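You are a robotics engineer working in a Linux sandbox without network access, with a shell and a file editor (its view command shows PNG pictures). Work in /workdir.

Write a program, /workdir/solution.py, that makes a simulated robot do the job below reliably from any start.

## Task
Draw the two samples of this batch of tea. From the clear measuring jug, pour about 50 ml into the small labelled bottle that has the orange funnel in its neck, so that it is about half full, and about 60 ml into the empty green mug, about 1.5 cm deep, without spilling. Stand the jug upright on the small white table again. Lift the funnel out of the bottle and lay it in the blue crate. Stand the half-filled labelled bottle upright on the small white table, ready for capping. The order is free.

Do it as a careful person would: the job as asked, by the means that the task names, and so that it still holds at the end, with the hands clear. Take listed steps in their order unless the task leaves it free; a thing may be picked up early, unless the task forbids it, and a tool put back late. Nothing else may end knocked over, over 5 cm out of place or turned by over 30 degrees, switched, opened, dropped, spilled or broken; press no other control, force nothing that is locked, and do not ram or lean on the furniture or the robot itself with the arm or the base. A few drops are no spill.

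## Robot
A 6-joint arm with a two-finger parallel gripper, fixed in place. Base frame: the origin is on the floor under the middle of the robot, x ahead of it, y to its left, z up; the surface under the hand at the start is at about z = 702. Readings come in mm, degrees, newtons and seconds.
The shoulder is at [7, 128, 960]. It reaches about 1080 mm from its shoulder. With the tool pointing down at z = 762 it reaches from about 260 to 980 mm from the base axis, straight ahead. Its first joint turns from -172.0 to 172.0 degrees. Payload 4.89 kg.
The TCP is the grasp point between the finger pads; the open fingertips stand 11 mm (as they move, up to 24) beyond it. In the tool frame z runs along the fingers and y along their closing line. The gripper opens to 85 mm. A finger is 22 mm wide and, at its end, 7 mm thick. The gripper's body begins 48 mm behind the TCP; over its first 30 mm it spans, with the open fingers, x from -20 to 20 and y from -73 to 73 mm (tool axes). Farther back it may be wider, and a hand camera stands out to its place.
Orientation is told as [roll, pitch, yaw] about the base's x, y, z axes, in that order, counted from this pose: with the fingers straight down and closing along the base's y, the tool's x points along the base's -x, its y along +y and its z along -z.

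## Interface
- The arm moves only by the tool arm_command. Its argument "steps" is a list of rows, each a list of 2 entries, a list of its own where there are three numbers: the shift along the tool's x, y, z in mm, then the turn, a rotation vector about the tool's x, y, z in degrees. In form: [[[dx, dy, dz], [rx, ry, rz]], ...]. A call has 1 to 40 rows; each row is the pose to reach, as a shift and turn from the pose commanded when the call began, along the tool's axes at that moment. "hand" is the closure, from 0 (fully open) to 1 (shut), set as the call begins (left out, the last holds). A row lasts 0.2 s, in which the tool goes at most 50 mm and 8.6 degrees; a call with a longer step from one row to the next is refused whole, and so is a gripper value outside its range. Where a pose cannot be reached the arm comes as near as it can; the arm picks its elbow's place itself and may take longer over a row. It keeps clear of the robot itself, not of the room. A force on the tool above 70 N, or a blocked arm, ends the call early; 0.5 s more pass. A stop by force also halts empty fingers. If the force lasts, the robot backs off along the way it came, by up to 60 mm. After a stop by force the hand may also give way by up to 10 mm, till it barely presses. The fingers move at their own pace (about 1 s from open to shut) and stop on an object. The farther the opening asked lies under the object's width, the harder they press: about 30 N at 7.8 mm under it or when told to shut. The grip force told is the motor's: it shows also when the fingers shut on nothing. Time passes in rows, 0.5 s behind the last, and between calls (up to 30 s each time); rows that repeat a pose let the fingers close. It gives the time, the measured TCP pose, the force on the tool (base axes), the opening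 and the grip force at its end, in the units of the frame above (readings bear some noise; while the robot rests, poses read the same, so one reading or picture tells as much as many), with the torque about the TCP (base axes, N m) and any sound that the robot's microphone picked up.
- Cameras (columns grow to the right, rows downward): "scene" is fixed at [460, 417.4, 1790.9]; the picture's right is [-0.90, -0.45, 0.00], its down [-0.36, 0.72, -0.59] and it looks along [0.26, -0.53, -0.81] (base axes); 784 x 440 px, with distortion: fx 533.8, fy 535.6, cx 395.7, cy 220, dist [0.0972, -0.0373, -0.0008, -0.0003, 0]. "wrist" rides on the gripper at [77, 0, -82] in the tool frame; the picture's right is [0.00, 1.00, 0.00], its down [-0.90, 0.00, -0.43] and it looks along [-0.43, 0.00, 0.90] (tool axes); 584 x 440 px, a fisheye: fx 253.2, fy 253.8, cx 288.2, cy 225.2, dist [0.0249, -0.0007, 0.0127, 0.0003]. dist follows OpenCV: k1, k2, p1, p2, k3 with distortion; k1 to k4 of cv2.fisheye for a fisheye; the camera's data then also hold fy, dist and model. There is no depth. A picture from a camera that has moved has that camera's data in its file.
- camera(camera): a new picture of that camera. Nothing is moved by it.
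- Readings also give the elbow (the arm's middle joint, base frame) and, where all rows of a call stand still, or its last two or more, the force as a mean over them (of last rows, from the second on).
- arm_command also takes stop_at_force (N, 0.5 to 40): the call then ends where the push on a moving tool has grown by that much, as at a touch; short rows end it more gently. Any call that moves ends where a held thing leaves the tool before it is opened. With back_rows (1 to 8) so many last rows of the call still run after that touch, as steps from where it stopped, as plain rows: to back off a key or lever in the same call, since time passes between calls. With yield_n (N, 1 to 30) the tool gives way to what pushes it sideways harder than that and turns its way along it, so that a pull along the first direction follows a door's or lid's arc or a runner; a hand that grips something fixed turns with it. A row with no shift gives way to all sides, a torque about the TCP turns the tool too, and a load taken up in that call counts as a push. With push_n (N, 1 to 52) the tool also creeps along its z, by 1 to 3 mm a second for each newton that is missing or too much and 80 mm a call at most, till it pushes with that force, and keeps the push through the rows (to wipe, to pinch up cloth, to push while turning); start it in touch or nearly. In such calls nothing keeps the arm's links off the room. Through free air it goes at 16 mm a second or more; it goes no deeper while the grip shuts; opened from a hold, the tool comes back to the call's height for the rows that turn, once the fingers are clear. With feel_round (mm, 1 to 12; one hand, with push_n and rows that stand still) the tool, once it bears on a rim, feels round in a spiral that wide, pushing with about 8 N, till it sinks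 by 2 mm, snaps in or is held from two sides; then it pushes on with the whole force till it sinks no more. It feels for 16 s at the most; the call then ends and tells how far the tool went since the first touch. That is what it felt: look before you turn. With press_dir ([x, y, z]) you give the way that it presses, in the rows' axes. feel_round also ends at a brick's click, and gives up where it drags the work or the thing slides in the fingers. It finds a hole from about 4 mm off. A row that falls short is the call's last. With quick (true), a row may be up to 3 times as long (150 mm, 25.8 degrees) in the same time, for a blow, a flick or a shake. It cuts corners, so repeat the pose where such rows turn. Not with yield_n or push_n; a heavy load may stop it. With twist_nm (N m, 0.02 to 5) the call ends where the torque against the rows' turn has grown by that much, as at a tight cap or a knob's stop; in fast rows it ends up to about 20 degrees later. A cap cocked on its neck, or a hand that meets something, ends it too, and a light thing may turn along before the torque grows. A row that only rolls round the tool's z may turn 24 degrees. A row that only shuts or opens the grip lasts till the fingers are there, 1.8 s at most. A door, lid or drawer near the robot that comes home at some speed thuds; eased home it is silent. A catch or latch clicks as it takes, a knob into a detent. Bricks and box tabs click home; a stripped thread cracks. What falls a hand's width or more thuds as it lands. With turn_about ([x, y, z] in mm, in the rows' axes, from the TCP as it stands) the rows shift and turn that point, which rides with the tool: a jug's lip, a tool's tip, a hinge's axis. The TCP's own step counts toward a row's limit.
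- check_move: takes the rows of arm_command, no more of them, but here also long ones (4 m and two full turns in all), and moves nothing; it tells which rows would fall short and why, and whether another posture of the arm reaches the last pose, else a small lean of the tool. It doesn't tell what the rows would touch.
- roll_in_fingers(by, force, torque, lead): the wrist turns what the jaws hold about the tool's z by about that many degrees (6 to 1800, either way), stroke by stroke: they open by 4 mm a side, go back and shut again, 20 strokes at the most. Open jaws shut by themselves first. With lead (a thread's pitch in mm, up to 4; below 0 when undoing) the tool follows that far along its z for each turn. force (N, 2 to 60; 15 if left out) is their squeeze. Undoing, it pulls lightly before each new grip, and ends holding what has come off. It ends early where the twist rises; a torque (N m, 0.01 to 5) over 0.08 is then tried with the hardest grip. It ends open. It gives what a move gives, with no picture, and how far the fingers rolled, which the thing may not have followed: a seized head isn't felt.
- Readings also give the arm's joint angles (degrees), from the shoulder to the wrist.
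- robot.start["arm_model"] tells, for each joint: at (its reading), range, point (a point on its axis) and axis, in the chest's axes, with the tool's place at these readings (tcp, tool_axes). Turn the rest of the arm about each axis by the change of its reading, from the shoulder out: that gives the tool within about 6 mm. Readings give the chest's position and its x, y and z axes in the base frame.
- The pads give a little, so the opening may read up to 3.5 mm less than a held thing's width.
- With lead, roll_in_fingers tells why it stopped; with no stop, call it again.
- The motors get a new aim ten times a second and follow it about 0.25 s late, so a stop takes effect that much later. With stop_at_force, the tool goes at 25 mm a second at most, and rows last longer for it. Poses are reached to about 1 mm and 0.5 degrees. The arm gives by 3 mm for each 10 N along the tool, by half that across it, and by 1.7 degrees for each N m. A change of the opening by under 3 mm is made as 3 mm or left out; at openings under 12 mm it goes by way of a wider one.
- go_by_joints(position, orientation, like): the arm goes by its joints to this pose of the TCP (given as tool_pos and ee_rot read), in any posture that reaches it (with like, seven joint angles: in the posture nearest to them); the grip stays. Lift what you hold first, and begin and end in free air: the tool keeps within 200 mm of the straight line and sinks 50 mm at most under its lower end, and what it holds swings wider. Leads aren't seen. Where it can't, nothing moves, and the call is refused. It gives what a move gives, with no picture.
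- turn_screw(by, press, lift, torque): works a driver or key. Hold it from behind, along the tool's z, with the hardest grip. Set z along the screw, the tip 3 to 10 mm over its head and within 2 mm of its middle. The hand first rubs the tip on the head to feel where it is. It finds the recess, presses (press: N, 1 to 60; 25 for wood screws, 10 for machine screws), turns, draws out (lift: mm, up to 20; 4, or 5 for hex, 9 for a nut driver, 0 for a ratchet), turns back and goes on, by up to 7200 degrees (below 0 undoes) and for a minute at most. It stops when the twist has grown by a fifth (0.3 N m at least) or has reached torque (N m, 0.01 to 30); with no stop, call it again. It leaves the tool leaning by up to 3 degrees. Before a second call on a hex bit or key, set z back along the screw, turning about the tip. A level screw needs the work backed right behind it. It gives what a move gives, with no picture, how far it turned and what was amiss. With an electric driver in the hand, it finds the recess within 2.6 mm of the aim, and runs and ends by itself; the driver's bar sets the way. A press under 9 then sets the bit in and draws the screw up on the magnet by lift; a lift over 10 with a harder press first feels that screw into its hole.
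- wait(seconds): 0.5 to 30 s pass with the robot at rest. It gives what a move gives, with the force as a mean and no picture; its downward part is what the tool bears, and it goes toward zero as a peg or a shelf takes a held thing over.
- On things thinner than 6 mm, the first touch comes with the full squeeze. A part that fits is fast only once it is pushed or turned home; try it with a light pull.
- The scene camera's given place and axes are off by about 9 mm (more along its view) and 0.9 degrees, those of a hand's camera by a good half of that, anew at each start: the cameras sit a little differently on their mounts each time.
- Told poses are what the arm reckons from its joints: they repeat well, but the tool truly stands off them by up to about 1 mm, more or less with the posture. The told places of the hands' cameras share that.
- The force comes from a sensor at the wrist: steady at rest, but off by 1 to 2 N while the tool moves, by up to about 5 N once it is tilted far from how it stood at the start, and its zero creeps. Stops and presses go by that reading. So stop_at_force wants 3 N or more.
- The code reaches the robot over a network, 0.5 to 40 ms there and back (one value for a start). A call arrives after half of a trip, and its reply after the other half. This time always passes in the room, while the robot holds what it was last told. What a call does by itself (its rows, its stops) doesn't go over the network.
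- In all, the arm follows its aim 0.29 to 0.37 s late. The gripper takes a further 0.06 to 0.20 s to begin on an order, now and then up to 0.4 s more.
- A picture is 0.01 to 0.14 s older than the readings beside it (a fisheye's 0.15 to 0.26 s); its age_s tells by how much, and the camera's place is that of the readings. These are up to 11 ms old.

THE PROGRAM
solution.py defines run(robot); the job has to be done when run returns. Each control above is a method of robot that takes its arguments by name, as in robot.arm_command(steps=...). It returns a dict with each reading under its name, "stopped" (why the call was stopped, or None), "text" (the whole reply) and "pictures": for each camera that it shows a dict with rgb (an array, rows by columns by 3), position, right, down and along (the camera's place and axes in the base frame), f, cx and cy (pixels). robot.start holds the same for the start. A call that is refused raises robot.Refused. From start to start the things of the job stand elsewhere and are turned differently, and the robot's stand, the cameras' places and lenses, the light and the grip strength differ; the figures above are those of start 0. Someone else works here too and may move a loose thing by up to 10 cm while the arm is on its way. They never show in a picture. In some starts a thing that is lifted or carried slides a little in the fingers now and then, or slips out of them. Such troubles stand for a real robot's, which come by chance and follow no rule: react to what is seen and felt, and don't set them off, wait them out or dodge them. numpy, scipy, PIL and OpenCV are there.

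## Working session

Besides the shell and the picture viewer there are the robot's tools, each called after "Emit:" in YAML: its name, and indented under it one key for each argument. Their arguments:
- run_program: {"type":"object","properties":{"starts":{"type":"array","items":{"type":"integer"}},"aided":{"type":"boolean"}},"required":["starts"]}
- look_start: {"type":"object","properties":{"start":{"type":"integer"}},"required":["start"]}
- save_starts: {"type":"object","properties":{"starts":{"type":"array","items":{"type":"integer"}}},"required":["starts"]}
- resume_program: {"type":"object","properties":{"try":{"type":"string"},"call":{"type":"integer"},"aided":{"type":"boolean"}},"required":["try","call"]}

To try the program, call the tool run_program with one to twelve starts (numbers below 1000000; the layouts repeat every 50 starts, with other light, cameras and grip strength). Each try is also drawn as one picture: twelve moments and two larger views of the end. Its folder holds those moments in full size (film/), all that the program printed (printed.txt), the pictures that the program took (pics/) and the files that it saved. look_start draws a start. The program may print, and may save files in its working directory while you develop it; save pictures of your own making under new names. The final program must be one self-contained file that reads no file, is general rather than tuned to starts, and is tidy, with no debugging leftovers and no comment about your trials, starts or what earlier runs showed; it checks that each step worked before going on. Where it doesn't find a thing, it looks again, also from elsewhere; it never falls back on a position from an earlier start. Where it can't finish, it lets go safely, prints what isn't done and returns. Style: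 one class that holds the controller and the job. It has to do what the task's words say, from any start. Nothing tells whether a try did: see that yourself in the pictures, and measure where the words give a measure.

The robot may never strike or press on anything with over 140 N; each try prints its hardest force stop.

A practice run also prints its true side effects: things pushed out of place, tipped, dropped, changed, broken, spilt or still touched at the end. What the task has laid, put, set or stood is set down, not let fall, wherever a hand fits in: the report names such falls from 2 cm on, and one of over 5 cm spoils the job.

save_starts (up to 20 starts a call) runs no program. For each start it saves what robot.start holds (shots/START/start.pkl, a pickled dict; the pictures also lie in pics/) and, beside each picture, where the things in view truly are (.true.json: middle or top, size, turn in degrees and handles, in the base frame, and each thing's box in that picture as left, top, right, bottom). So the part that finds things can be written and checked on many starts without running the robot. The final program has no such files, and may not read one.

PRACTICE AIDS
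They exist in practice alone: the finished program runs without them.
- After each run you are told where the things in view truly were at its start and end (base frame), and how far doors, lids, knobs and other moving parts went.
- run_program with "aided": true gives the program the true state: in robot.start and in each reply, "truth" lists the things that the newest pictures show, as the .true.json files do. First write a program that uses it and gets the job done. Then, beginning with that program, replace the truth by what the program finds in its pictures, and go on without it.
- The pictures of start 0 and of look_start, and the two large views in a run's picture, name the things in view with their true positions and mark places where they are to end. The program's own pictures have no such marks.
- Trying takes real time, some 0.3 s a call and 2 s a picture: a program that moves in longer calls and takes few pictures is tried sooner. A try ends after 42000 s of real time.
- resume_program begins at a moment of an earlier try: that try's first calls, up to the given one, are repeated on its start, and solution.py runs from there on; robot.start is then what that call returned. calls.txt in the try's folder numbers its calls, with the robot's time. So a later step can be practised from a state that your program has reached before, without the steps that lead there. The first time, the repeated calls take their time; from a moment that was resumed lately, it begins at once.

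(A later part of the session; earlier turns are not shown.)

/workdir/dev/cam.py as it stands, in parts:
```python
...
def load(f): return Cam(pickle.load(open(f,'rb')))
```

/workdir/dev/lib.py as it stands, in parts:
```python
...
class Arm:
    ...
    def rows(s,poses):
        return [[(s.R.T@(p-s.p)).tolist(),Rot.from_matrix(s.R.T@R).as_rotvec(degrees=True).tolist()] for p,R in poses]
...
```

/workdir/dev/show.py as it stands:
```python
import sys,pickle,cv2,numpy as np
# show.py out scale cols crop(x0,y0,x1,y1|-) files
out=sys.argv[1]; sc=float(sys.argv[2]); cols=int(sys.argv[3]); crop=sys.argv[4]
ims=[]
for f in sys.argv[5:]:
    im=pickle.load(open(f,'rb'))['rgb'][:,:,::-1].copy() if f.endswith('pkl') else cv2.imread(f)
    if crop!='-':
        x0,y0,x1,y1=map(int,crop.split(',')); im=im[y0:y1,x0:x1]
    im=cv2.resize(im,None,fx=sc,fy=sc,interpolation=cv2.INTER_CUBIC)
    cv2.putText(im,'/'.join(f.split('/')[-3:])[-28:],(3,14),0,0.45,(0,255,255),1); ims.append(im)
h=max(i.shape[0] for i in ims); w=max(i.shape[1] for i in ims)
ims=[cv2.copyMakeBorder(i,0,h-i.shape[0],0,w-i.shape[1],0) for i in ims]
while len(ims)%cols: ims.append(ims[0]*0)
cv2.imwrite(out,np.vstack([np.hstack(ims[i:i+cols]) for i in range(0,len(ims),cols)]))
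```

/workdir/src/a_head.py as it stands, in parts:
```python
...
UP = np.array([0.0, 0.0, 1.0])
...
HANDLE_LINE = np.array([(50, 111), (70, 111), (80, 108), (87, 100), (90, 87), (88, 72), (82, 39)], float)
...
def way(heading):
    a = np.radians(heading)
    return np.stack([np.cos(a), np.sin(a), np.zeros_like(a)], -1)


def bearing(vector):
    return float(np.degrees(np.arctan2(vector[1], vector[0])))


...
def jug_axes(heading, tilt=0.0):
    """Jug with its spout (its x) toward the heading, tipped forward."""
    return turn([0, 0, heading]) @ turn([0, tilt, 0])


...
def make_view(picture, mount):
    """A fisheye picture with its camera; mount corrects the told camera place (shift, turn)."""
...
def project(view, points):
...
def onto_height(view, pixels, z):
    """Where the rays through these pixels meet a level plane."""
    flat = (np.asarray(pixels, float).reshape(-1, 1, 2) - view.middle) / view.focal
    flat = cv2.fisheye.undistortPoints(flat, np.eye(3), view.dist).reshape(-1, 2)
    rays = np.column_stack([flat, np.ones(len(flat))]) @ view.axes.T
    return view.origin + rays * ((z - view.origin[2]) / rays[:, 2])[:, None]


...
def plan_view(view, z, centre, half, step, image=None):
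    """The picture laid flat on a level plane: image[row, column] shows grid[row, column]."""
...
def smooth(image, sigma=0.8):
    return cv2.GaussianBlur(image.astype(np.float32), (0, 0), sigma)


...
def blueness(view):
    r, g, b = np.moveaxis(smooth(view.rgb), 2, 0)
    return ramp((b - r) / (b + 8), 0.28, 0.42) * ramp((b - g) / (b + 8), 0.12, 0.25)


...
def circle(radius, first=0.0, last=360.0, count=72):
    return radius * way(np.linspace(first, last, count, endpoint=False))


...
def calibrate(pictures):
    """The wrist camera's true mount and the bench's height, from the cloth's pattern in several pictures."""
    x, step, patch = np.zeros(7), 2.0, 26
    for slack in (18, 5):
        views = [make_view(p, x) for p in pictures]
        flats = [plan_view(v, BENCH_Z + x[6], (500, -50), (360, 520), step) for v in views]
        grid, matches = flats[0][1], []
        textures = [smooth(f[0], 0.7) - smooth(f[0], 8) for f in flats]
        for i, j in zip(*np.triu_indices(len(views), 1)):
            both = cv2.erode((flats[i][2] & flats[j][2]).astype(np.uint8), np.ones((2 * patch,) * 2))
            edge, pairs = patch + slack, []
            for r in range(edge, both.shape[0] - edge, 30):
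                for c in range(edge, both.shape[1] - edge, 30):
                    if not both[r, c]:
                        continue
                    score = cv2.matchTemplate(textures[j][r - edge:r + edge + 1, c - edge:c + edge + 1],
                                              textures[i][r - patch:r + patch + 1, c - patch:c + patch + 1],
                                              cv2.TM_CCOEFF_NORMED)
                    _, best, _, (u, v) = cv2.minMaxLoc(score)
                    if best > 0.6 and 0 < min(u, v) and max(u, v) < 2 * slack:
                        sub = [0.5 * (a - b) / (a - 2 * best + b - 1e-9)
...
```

View /workdir/pics/a.png

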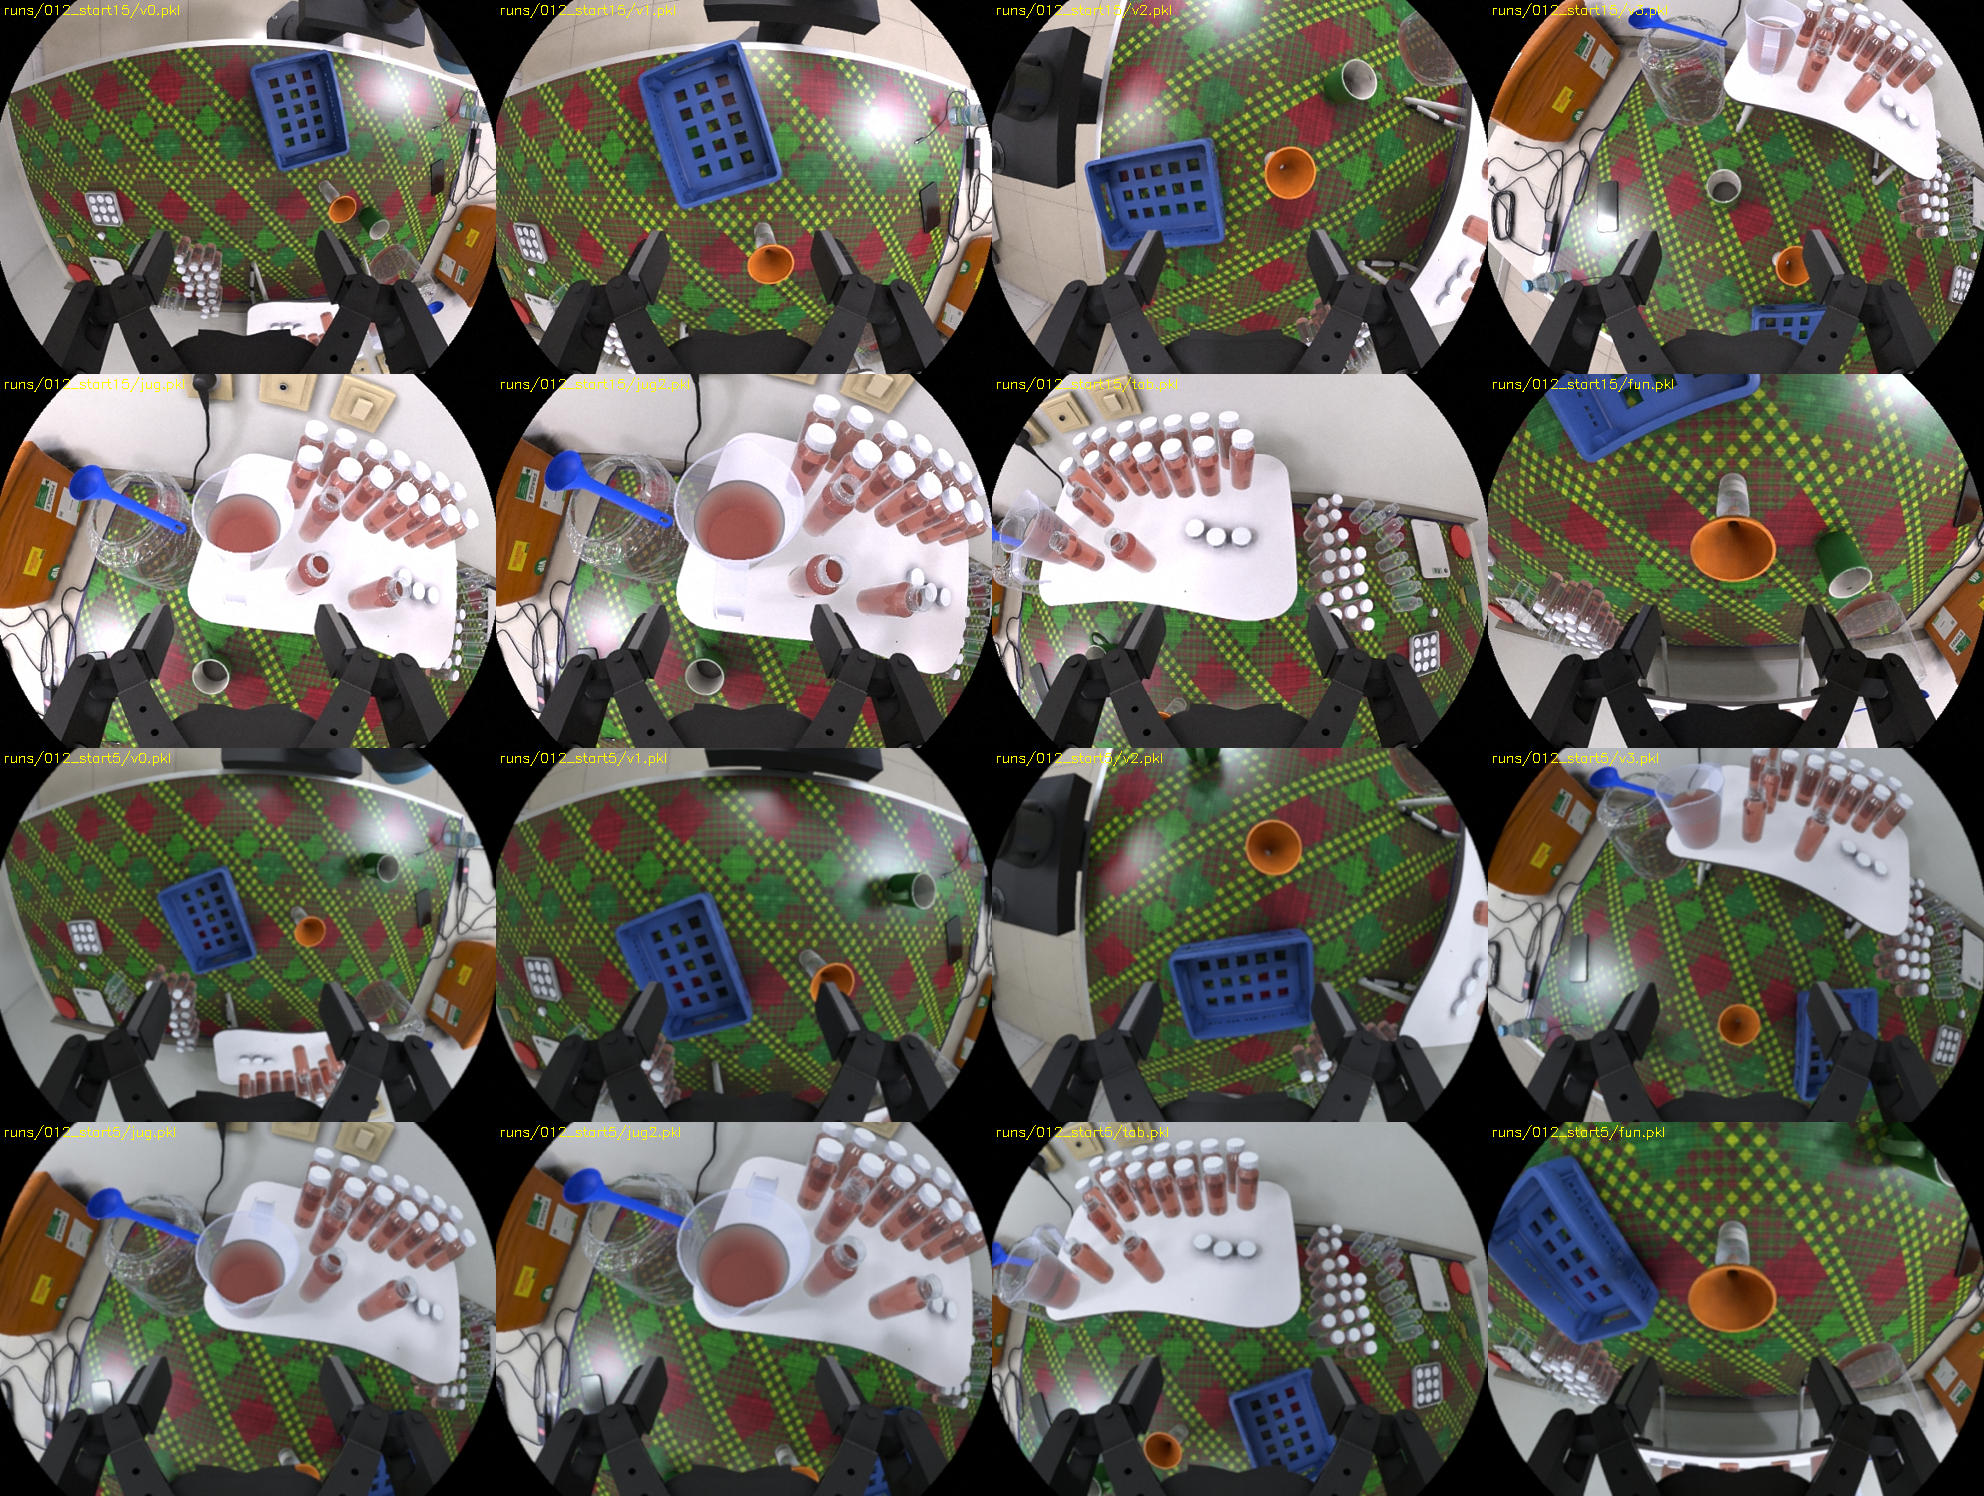

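View /workdir/start0/pics/000_scene.png

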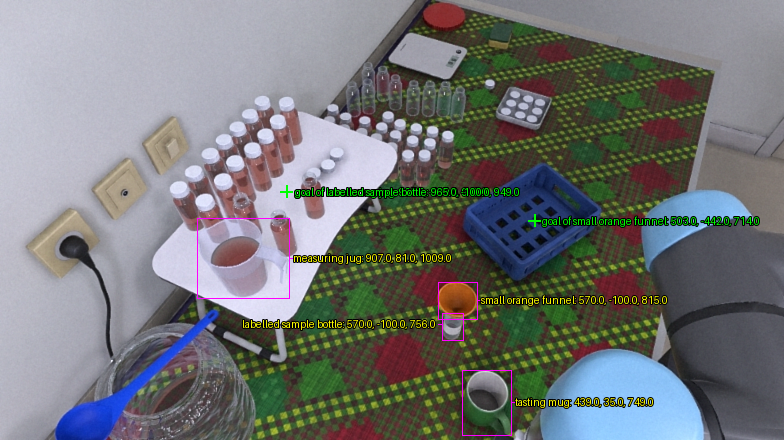

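```bash
cd /workdir && cat > dev/t2.py <<'EOF'
import sys,pickle,glob,time; sys.path.insert(0,'/workdir/src')
from a_head import *
L=lambda f:pickle.load(open(f,'rb'))
d='/workdir/runs/012_start15'
ims=[]
for n in ('v0','v1','v2','v3'):
    v=make_view(L(f'{d}/{n}.pkl'),np.zeros(6))
    f,g,s=plan_view(v,702,(500,-50),(360,520),2.0)
    f=f.copy(); f[~s]//=3
    ims.append(f[:,:,::-1])
cv2.imwrite('/workdir/pics/a.png',np.hstack(ims))
EOF
python3 dev/t2.py
```

```text
(no output)
```

View /workdir/pics/a.png

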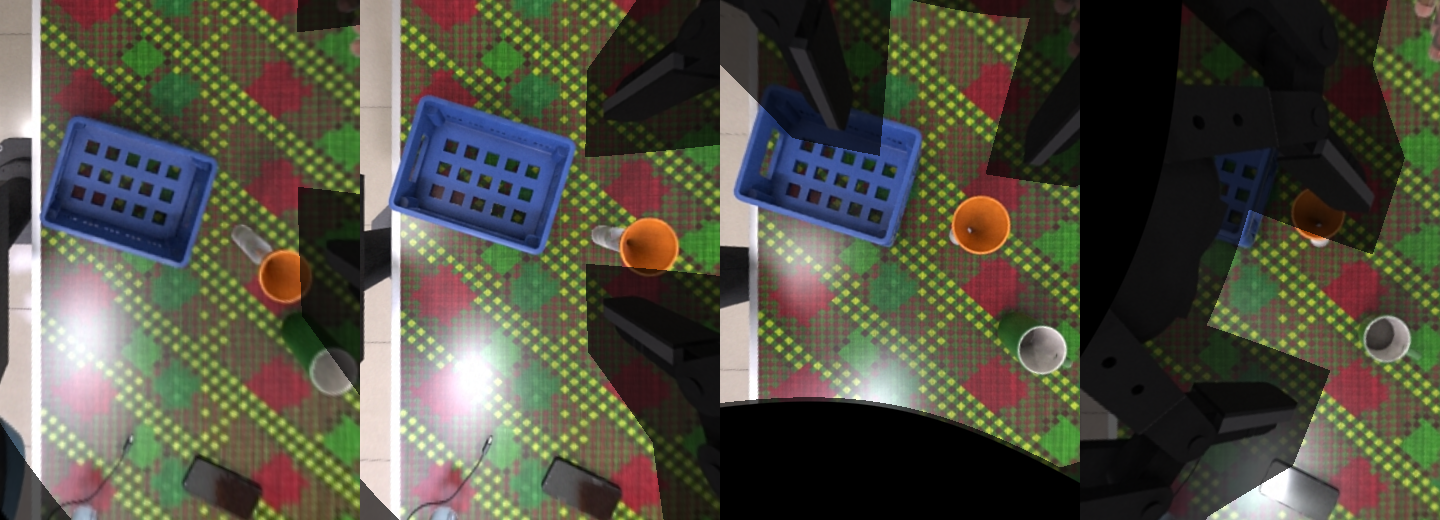

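```bash
cd /workdir && python3 - <<'EOF'
import pickle,glob,json
p=pickle.load(open('runs/012_start5/jug2.pkl','rb'))
for t in p['truth']: print(t)
s=pickle.load(open('shots/5/start.pkl','rb'))
print([ (j['range']) for j in s['arm_model']['joints']] if 'joints' in s['arm_model'] else s['arm_model'])
print(s.keys())
EOF
ls runs/011_start0 runs/011_start0/pics; cat runs/011_start0/printed.txt; python3 dev/show.py pics/a.png 1.6 6 170,10,390,310 runs/012_start{5,7,8,11,15,17,25,26,27,33,36,1038}/jug2.pkl
```

```text
{'name': 'measuring jug', 'centre': [879.0, 186.0, 1009.0], 'size': [149.0, 98.0, 120.0], 'yaw': 180.0, 'tilt': 0, 'foot_top_z': [949.0, 1069.0], 'handles': [[948.0, 186.0, 1021.0]]}
{'name': 'labelled sample bottle', 'centre': [570.0, 0.0, 756.0], 'size': [39.0, 39.0, 108.0], 'yaw': -90.0, 'tilt': 0, 'foot_top_z': [702.0, 810.0]}
{'name': 'tasting mug', 'centre': [406.0, 217.0, 749.0], 'size': [116.0, 78.0, 95.0], 'yaw': -74.0, 'tilt': 0, 'foot_top_z': [702.0, 797.0], 'handles': [[421.0, 165.0, 757.0]]}
{'name': 'white lap table', 'top': [965.0, 0.0, 949.0], 'size': [450.0, 260.0], 'yaw': -90.0}
{'name': 'small orange funnel', 'centre': [570.0, 0.0, 815.0], 'size': [75.0, 75.0, 74.0], 'yaw': -90.0, 'tilt': 0, 'foot_top_z': [778.0, 853.0]}
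{'name': 'crate', 'top': [584.0, -262.0, 714.0], 'size': [232.0, 162.0], 'yaw': 19.0}
{'name': 'open tea bottle', 'centre': [892.0, 95.0, 1003.0], 'size': [39.0, 39.0, 108.0], 'yaw': -20.0, 'tilt': 0, 'foot_top_z': [949.0, 1057.0]}
{'name': 'open tea bottle', 'centre': [890.0, -5.0, 1003.0], 'size': [39.0, 39.0, 108.0], 'yaw': 50.0, 'tilt': 0, 'foot_top_z': [949.0, 1057.0]}
{'name': 'open tea bottle', 'centre': [974.0, 92.0, 1003.0], 'size': [39.0, 39.0, 108.0], 'yaw': -90.0, 'tilt': 0, 'foot_top_z': [949.0, 1057.0]}
{'name': 'white screw cap', 'centre': [1025.0, 125.0, 1053.0], 'size': [31.0, 30.0, 14.0], 'yaw': -90.0, 'tilt': 0, 'foot_top_z': [1046.0, 1060.0]}
{'name': 'white screw cap', 'centre': [1026.0, 72.0, 1053.0], 'size': [31.0, 30.0, 14.0], 'yaw': -43.0, 'tilt': 0, 'foot_top_z': [1046.0, 1060.0]}
{'name': 'small tea bottle', 'centre': [1025.0, 125.0, 1003.0], 'size': [39.0, 39.0, 108.0], 'yaw': -90.0, 'tilt': 0, 'foot_top_z': [949.0, 1057.0]}
{'name': 'small tea bottle', 'centre': [1026.0, 72.0, 1003.0], 'size': [39.0, 39.0, 108.0], 'yaw': -43.0, 'tilt': 0, 'foot_top_z': [949.0, 1057.0]}
{'name': 'white lap table', 'centre': [956.0, -1.0, 932.0], 'size': [495.0, 309.0, 33.0], 'yaw': -90.0, 'tilt': 0, 'foot_top_z': [916.0, 949.0]}
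{'name': 'white screw cap', 'centre': [1034.0, 24.0, 1053.0], 'size': [31.0, 30.0, 14.0], 'yaw': 4.0, 'tilt': 0, 'foot_top_z': [1046.0, 1060.0]}
{'name': 'small tea bottle', 'centre': [1034.0, 24.0, 1003.0], 'size': [39.0, 39.0, 108.0], 'yaw': 4.0, 'tilt': 0, 'foot_top_z': [949.0, 1057.0]}
{'at': [-40.89, -10.98, 0.0, 84.98, 74.03, 90.11, -40.8], 'range': [[-170.0, 170.0], [-95.0, 112.0], [0.0, 0.0], [2.0, 164.0], [-66.0, 273.0], [-170.0, 170.0], [-175.0, 175.0]], 'point': [[60.0, 0.0, 0.0], [150.3, 104.3, 0.0], [150.3, 104.3, 0.0], [3.4, 58.3, 417.2], [288.3, -188.4, 525.2], [371.4, -92.4, 525.2], [446.9, -158.1, 425.3]], 'axis': [[0.0, 0.0, 1.0], [0.6547, 0.7559, 0.0], [0.0, 0.0, 0.0], [0.6547, 0.7559, 0.0], [-0.6547, -0.7559, 0.0], [-0.7559, 0.6547, -0.0004], [-0.001, -0.0017, -1.0]], 'slides': [False, False, False, False, False, False, False], 'tcp': [446.8, -158.3, 283.2], 'tool_axes': [[-1.0, 0.0016, 0.001], [0.0016, 1.0, -0.0017], [-0.001, -0.0017, -1.0]]}
dict_keys(['stopped', 'text', 'clock', 'tool_pos', 'ee_rot', 'ft_force', 'wrist_torque', 'gripper_width', 'gripper_force', 'joint angles', 'elbow', 'chest position', 'chest axes', 'pictures', 'arm_model'])
runs/011_start0:
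calls.txt
film
film.png
pics
post.pkl
post2.pkl
pre.pkl
printed.txt
solution.py
up0.pkl
up1.pkl

runs/011_start0/pics:
000_scene.json
000_scene.png
000_wrist.json
000_wrist.png
015_wrist.json
015_wrist.png
020_wrist.json
020_wrist.png
023_wrist.json
023_wrist.png
025_wrist.json
025_wrist.png
030_wrist.json
030_wrist.png
up0 21.7 [ 0.9 -3.3  3.8  0.  -0.6] V 369.2 0.07 0.1
up1 39.7 [ 1.  -2.9  3.8 -0.  -0.6] V 329.2 0.08 0.11
POURED 40.0 angles 32.8 48.1
```

View /workdir/pics/a.png

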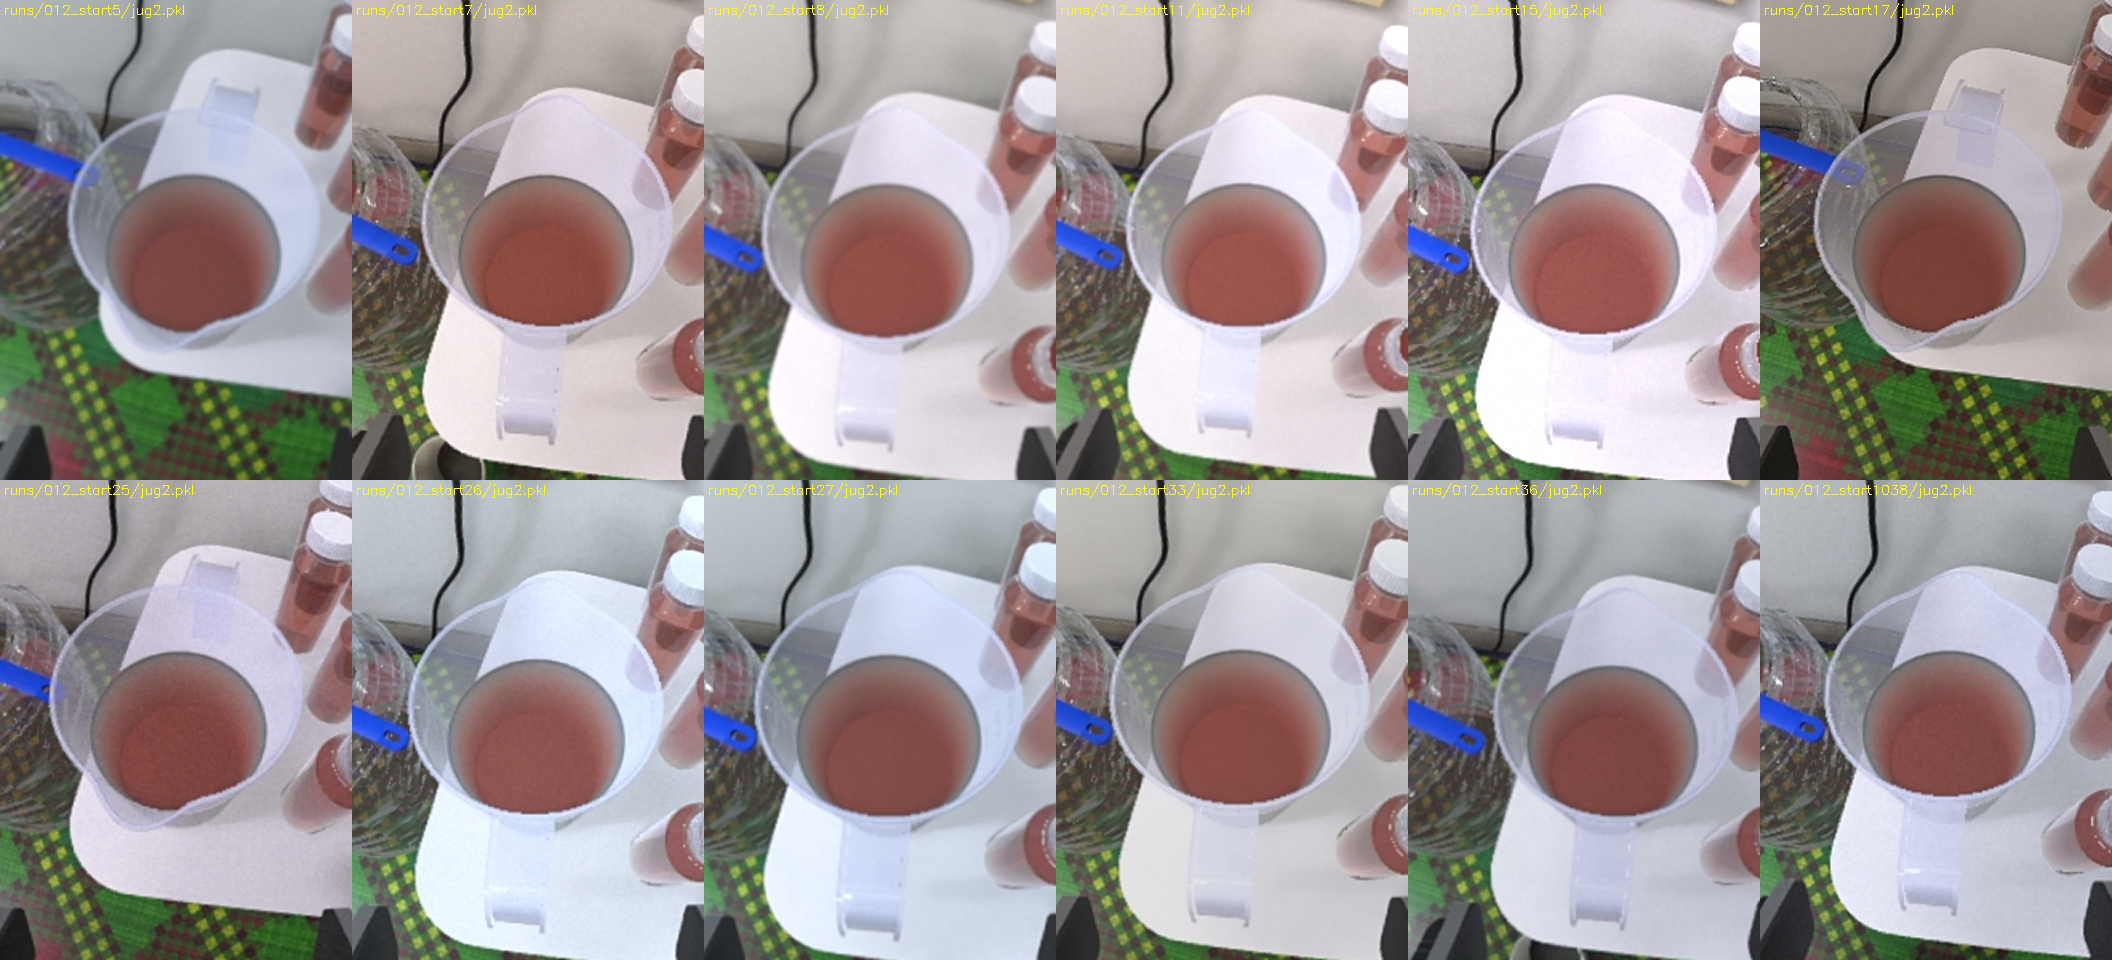

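```bash
cd /workdir && python3 - <<'EOF'
import re
s=open('src/a_head.py').read()
s=s.replace("""    x, step, patch = np.zeros(7), 2.0, 26
    for slack in (18, 5):""","""    x, step, patch = np.zeros(7), 2.0, 22
    for slack in (22, 5):""").replace("for r in range(edge, both.shape[0] - edge, 30)","for r in range(edge, both.shape[0] - edge, 24)").replace("for c in range(edge, both.shape[1] - edge, 30)","for c in range(edge, both.shape[1] - edge, 24)")
open('src/a_head.py','w').write(s)
EOF
cat > dev/t1.py <<'EOF'
import sys,pickle,glob,time; sys.path.insert(0,'/workdir/src')
from a_head import *
L=lambda f:pickle.load(open(f,'rb'))
M={}
for d in sorted(glob.glob('/workdir/runs/012_*')):
    P={n:L(f'{d}/{n}.pkl') for n in ('v0','v1','v2','v3','jug','jug2','tab','fun')}
    t=time.time(); m,z=calibrate([P[n] for n in ('v0','v1','v2','v3')]); t=time.time()-t
    m2,z2=calibrate([P[n] for n in ('v0','v1','v2','v3','fun','tab')]); M[d]=m2
    print(d[-6:],m.round(1),round(z,1),round(t,1),m2.round(1),round(z2,1))
pickle.dump(M,open('/workdir/dev/mounts.pkl','wb'))
EOF
python3 dev/t1.py
cat > dev/t3.py <<'EOF'
import sys,pickle,glob,time; sys.path.insert(0,'/workdir/src')
from a_head import *
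L=lambda f:pickle.load(open(f,'rb'))
M=L('/workdir/dev/mounts.pkl'); ims=[]
for d in ('/workdir/runs/012_start7','/workdir/runs/012_start17'):
  for z in (950,975,1000,1025):
    acc=[]
    for n in ('v3','jug2','tab'):
        v=make_view(L(f'{d}/{n}.pkl'),M[d]); f,g,s=plan_view(v,z,(930,280),(170,200),1.0,blueness(v)); acc.append(f*s)
    ims.append((np.dstack(acc)*255).astype(np.uint8)); cv2.putText(ims[-1],str(z),(5,15),0,.5,(255,255,255))
cv2.imwrite('/workdir/pics/a.png',np.vstack([np.hstack(ims[:4]),np.hstack(ims[4:])]))
EOF
python3 dev/t3.py
```

```text
rt1038 [ 0.5 10.5 -1.4  0.2 -0.3 -0.2] 702.2 1.3 [ 0.6  9.8 -3.2  0.1 -0.3 -0.2] 704.5
tart11 [  1.2   0.5 -12.4  -0.4   0.1  -0.1] 703.2 1.3 [  1.1   0.1 -12.3  -0.5   0.1  -0.1] 703.1
tart15 [ 1.1  0.9 -5.1  0.3  0.2  0.2] 703.6 1.2 [ 1.3  0.9 -4.6  0.3  0.1  0.2] 702.5
tart17 [ 3.1 -1.  -0.8 -0.   0.9  0. ] 701.9 1.2 [ 2.3  0.  -1.2  0.1  1.  -0.1] 703.4
tart25 [ 5.9 -1.4  1.8 -0.1  0.2  0.2] 707.4 1.2 [ 4.7 -1.   4.1  0.   0.3  0.1] 703.5
tart26 [ 1.3 -1.1  4.2  0.1  0.4  0.5] 700.7 1.3 [ 1.1 -1.8  3.8  0.1  0.4  0.4] 699.9
tart27 [ 0.3 -2.1 10.3  0.1  0.7  0.3] 699.4 1.1 [-0.6 -0.9  8.6  0.1  0.8  0.2] 703.5
tart33 [ 2.8  2.1  5.  -0.1  0.   0.1] 702.9 1.2 [ 1.8  2.1  4.4 -0.2  0.1 -0. ] 703.4
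tart36 [-5.6 -0.3 -6.6  0.2 -0.1  0.3] 702.7 1.1 [-6.4 -0.7 -5.5  0.2 -0.1  0.2] 701.9
start5 [ 1.  -2.2  3.4  0.2 -0.  -0.2] 701.3 1.2 [ 0.9 -2.4  3.   0.2 -0.  -0.2] 701.4
start7 [-1.4  1.   0.7 -0.2  0.2 -0.2] 699.7 1.1 [-2.   1.2 -1.6 -0.2  0.2 -0.3] 702.6
start8 [ 2.3 -2.4 -3.8 -0.3  0.4 -0.4] 702.5 1.2 [ 1.7 -2.2 -4.1 -0.3  0.5 -0.5] 703.4
```

View /workdir/pics/a.png

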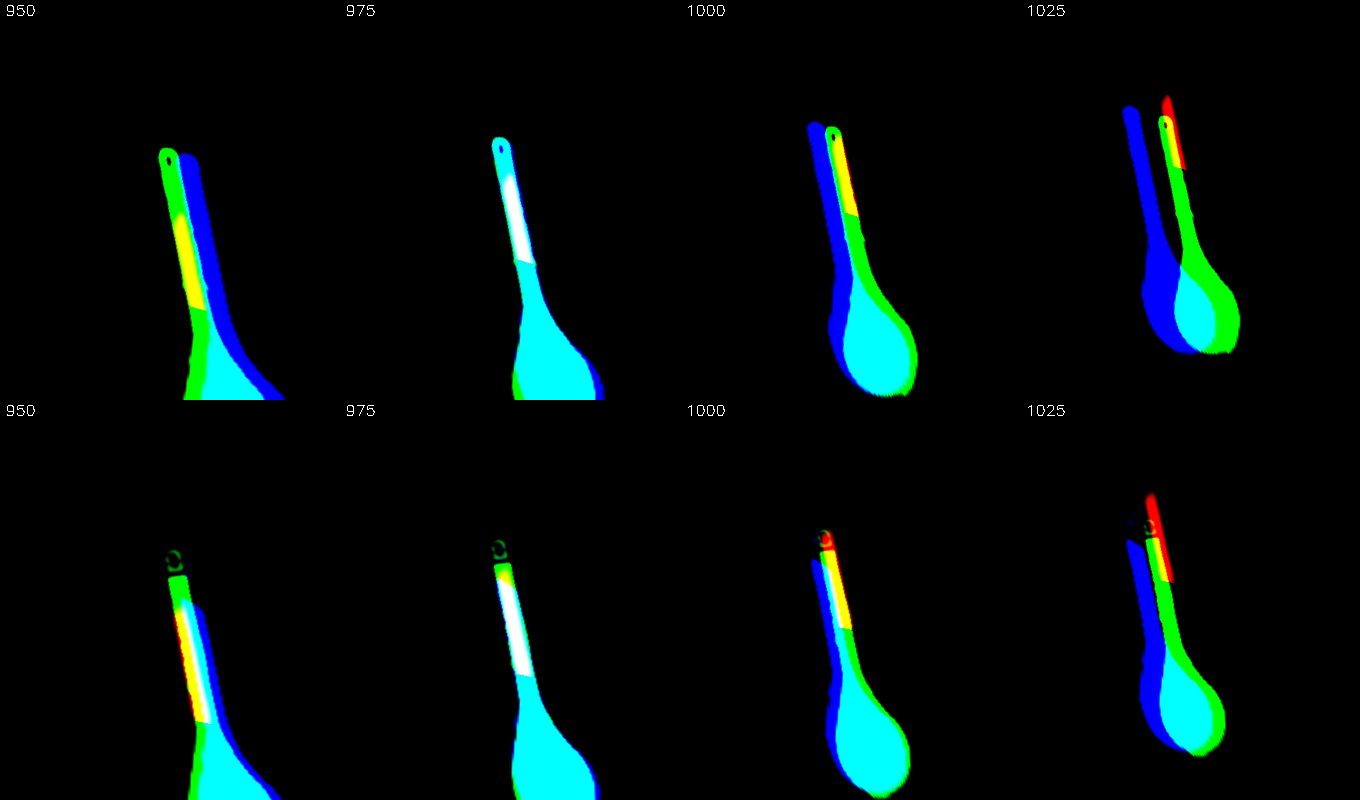

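```bash
cd /workdir && cat > dev/t4.py <<'EOF'
import sys,pickle,glob,time; sys.path.insert(0,'/workdir/src')
from a_head import *
L=lambda f:pickle.load(open(f,'rb'))
M=L('/workdir/dev/mounts.pkl'); ims=[]
def tr(p,n):
    for t in p['truth']:
        if t['name']==n: return t
for d in sorted(M):
    p=L(f'{d}/jug2.pkl'); j=tr(p,'measuring jug'); C=np.array([*j['centre'][:2],949])+way(j['yaw'])*18.5
    v=make_view(p,M[d]); r,g,b=np.moveaxis(smooth(v.rgb,1.0),2,0)
    c=(b-(r+g)/2)/(b+20)
    f,gr,s=plan_view(v,949+108,C,115,.9,c)
    f=f-np.median(f[abs(f)<.15])
    im=np.clip(128+f*2000,0,255).astype(np.uint8); im=np.dstack([im]*3)
    for y in (-11.5,11.5):
        P=C+np.column_stack([-HANDLE_LINE[:,0],0*HANDLE_LINE[:,0]+y,HANDLE_LINE[:,1]])@jug_axes(j['yaw']).T
        Q=onto_height(v,project(v,P),949+108)
        for q in Q: cv2.circle(im,tuple(int(x) for x in ((q-gr[0,0])[:2]/.9).round()),1,(0,0,255),-1)
    ims.append(im[:250,:250])
cv2.imwrite('/workdir/pics/a.png',cv2.resize(np.vstack([np.hstack(ims[:6]),np.hstack(ims[6:])]),None,fx=1.3,fy=1.3))
EOF
python3 dev/t4.py
```

```text
(no output)
```

View /workdir/pics/a.png

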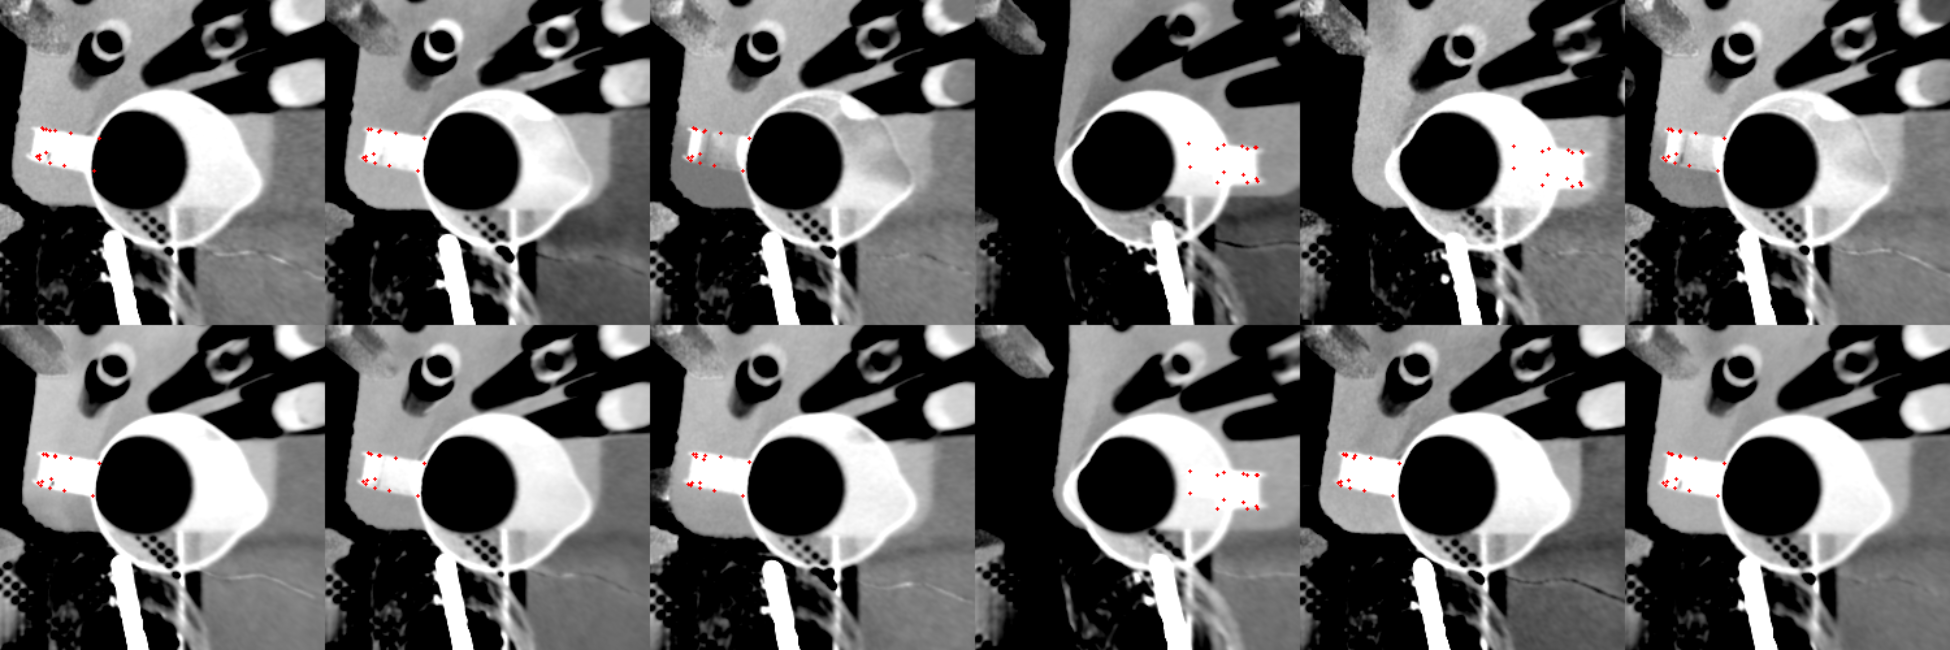

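```bash
cd /workdir && cat > dev/t5.py <<'EOF'
import sys,pickle,glob,time; sys.path.insert(0,'/workdir/src')
from a_head import *
L=lambda f:pickle.load(open(f,'rb'))
M=L('/workdir/dev/mounts.pkl'); rows=[]
def tr(p,n):
    for t in p['truth']:
        if t['name']==n: return t
for d in sorted(M):
    ims=[]
    j=tr(L(f'{d}/v0.pkl'),'tasting mug'); C=np.array([*j['centre'][:2],702])-way(j['yaw'])*19
    for n in ('v1','v2','v3','fun'):
        v=make_view(L(f'{d}/{n}.pkl'),M[d])
        f,gr,s=plan_view(v,702+75,C,100,.9)
        f=(255*(f/255.)**.7).astype(np.uint8)[:,:,::-1].copy()
        q=C+way(j['yaw'])*90; cv2.circle(f,tuple(int(x) for x in ((q-gr[0,0])[:2]/.9).round()),2,(255,0,255),-1)
        ims.append(f[:220,:220])
    rows.append(np.hstack(ims))
cv2.imwrite('/workdir/pics/a.png',np.hstack([np.vstack(rows[:6]),np.vstack(rows[6:])]))
EOF
python3 dev/t5.py
```

```text
(no output)
```

View /workdir/pics/a.png

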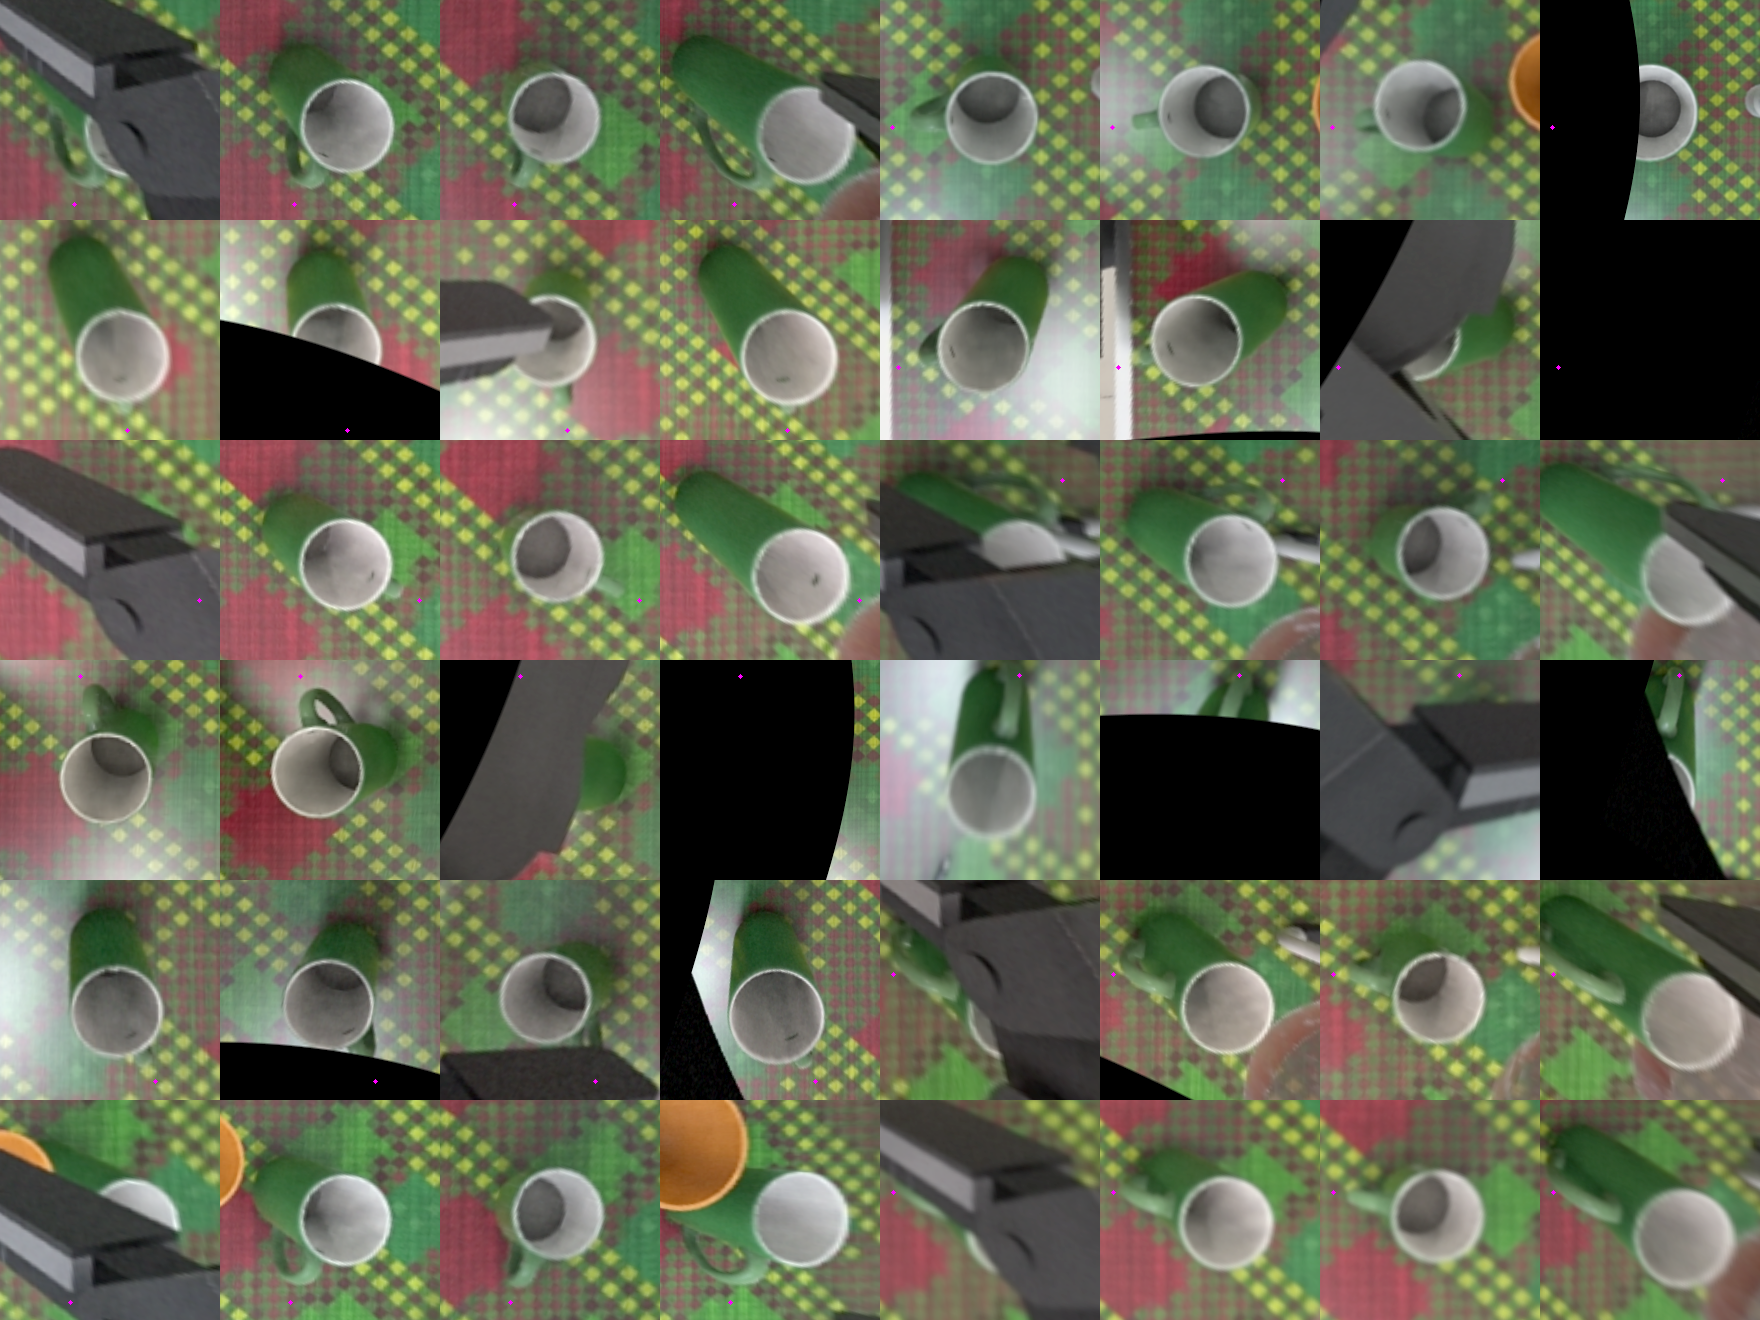

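```bash
cd /workdir && cat > dev/t6.py <<'EOF'
import sys,pickle,glob,time; sys.path.insert(0,'/workdir/src')
from a_head import *
L=lambda f:pickle.load(open(f,'rb'))
M=L('/workdir/dev/mounts.pkl'); ims=[]
def tr(p,n):
    for t in p['truth']:
        if t['name']==n: return t
def section(v,C,h,r0,r1,z0,z1,s=.33):
    r,z=np.meshgrid(np.arange(r0,r1,s),np.arange(z1,z0,-s)); P=C+way(h)*r[...,None]+UP*z[...,None]
    px=project(v,P).astype(np.float32); f=cv2.remap(v.rgb,px[...,0],px[...,1],cv2.INTER_CUBIC)
    f=(255*(f/255.)**.7).astype(np.uint8)[:,:,::-1].copy()
    for a in range(int(np.ceil(r0/20))*20,r1,20):
        for b in range(0,z1,20): cv2.circle(f,(int((a-r0)/s),int((z1-b)/s)),1,(255,0,255),-1)
    return f
for d,n in (('1038','fun'),('26','fun'),('17','v2')):
    d='/workdir/runs/012_start'+d
    j=tr(L(f'{d}/v0.pkl'),'tasting mug'); C=np.array([*j['centre'][:2],702])-way(j['yaw'])*19
    ims.append(section(make_view(L(f'{d}/{n}.pkl'),M[d]),C,j['yaw'],0,100,-10,160))
for d,n in (('15','v0'),('15','fun'),('7','v1')):
    d='/workdir/runs/012_start'+d; v=make_view(L(f'{d}/{n}.pkl'),M[d])
    j=tr(L(f'{d}/v0.pkl'),'small orange funnel'); C=np.array([*j['centre'][:2],702])
    ims.append(section(v,C,bearing(C-v.origin)+90,-50,50,-10,160))
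cv2.imwrite('/workdir/pics/a.png',np.hstack(ims))
EOF
python3 dev/t6.py
```

```text
(no output)
```

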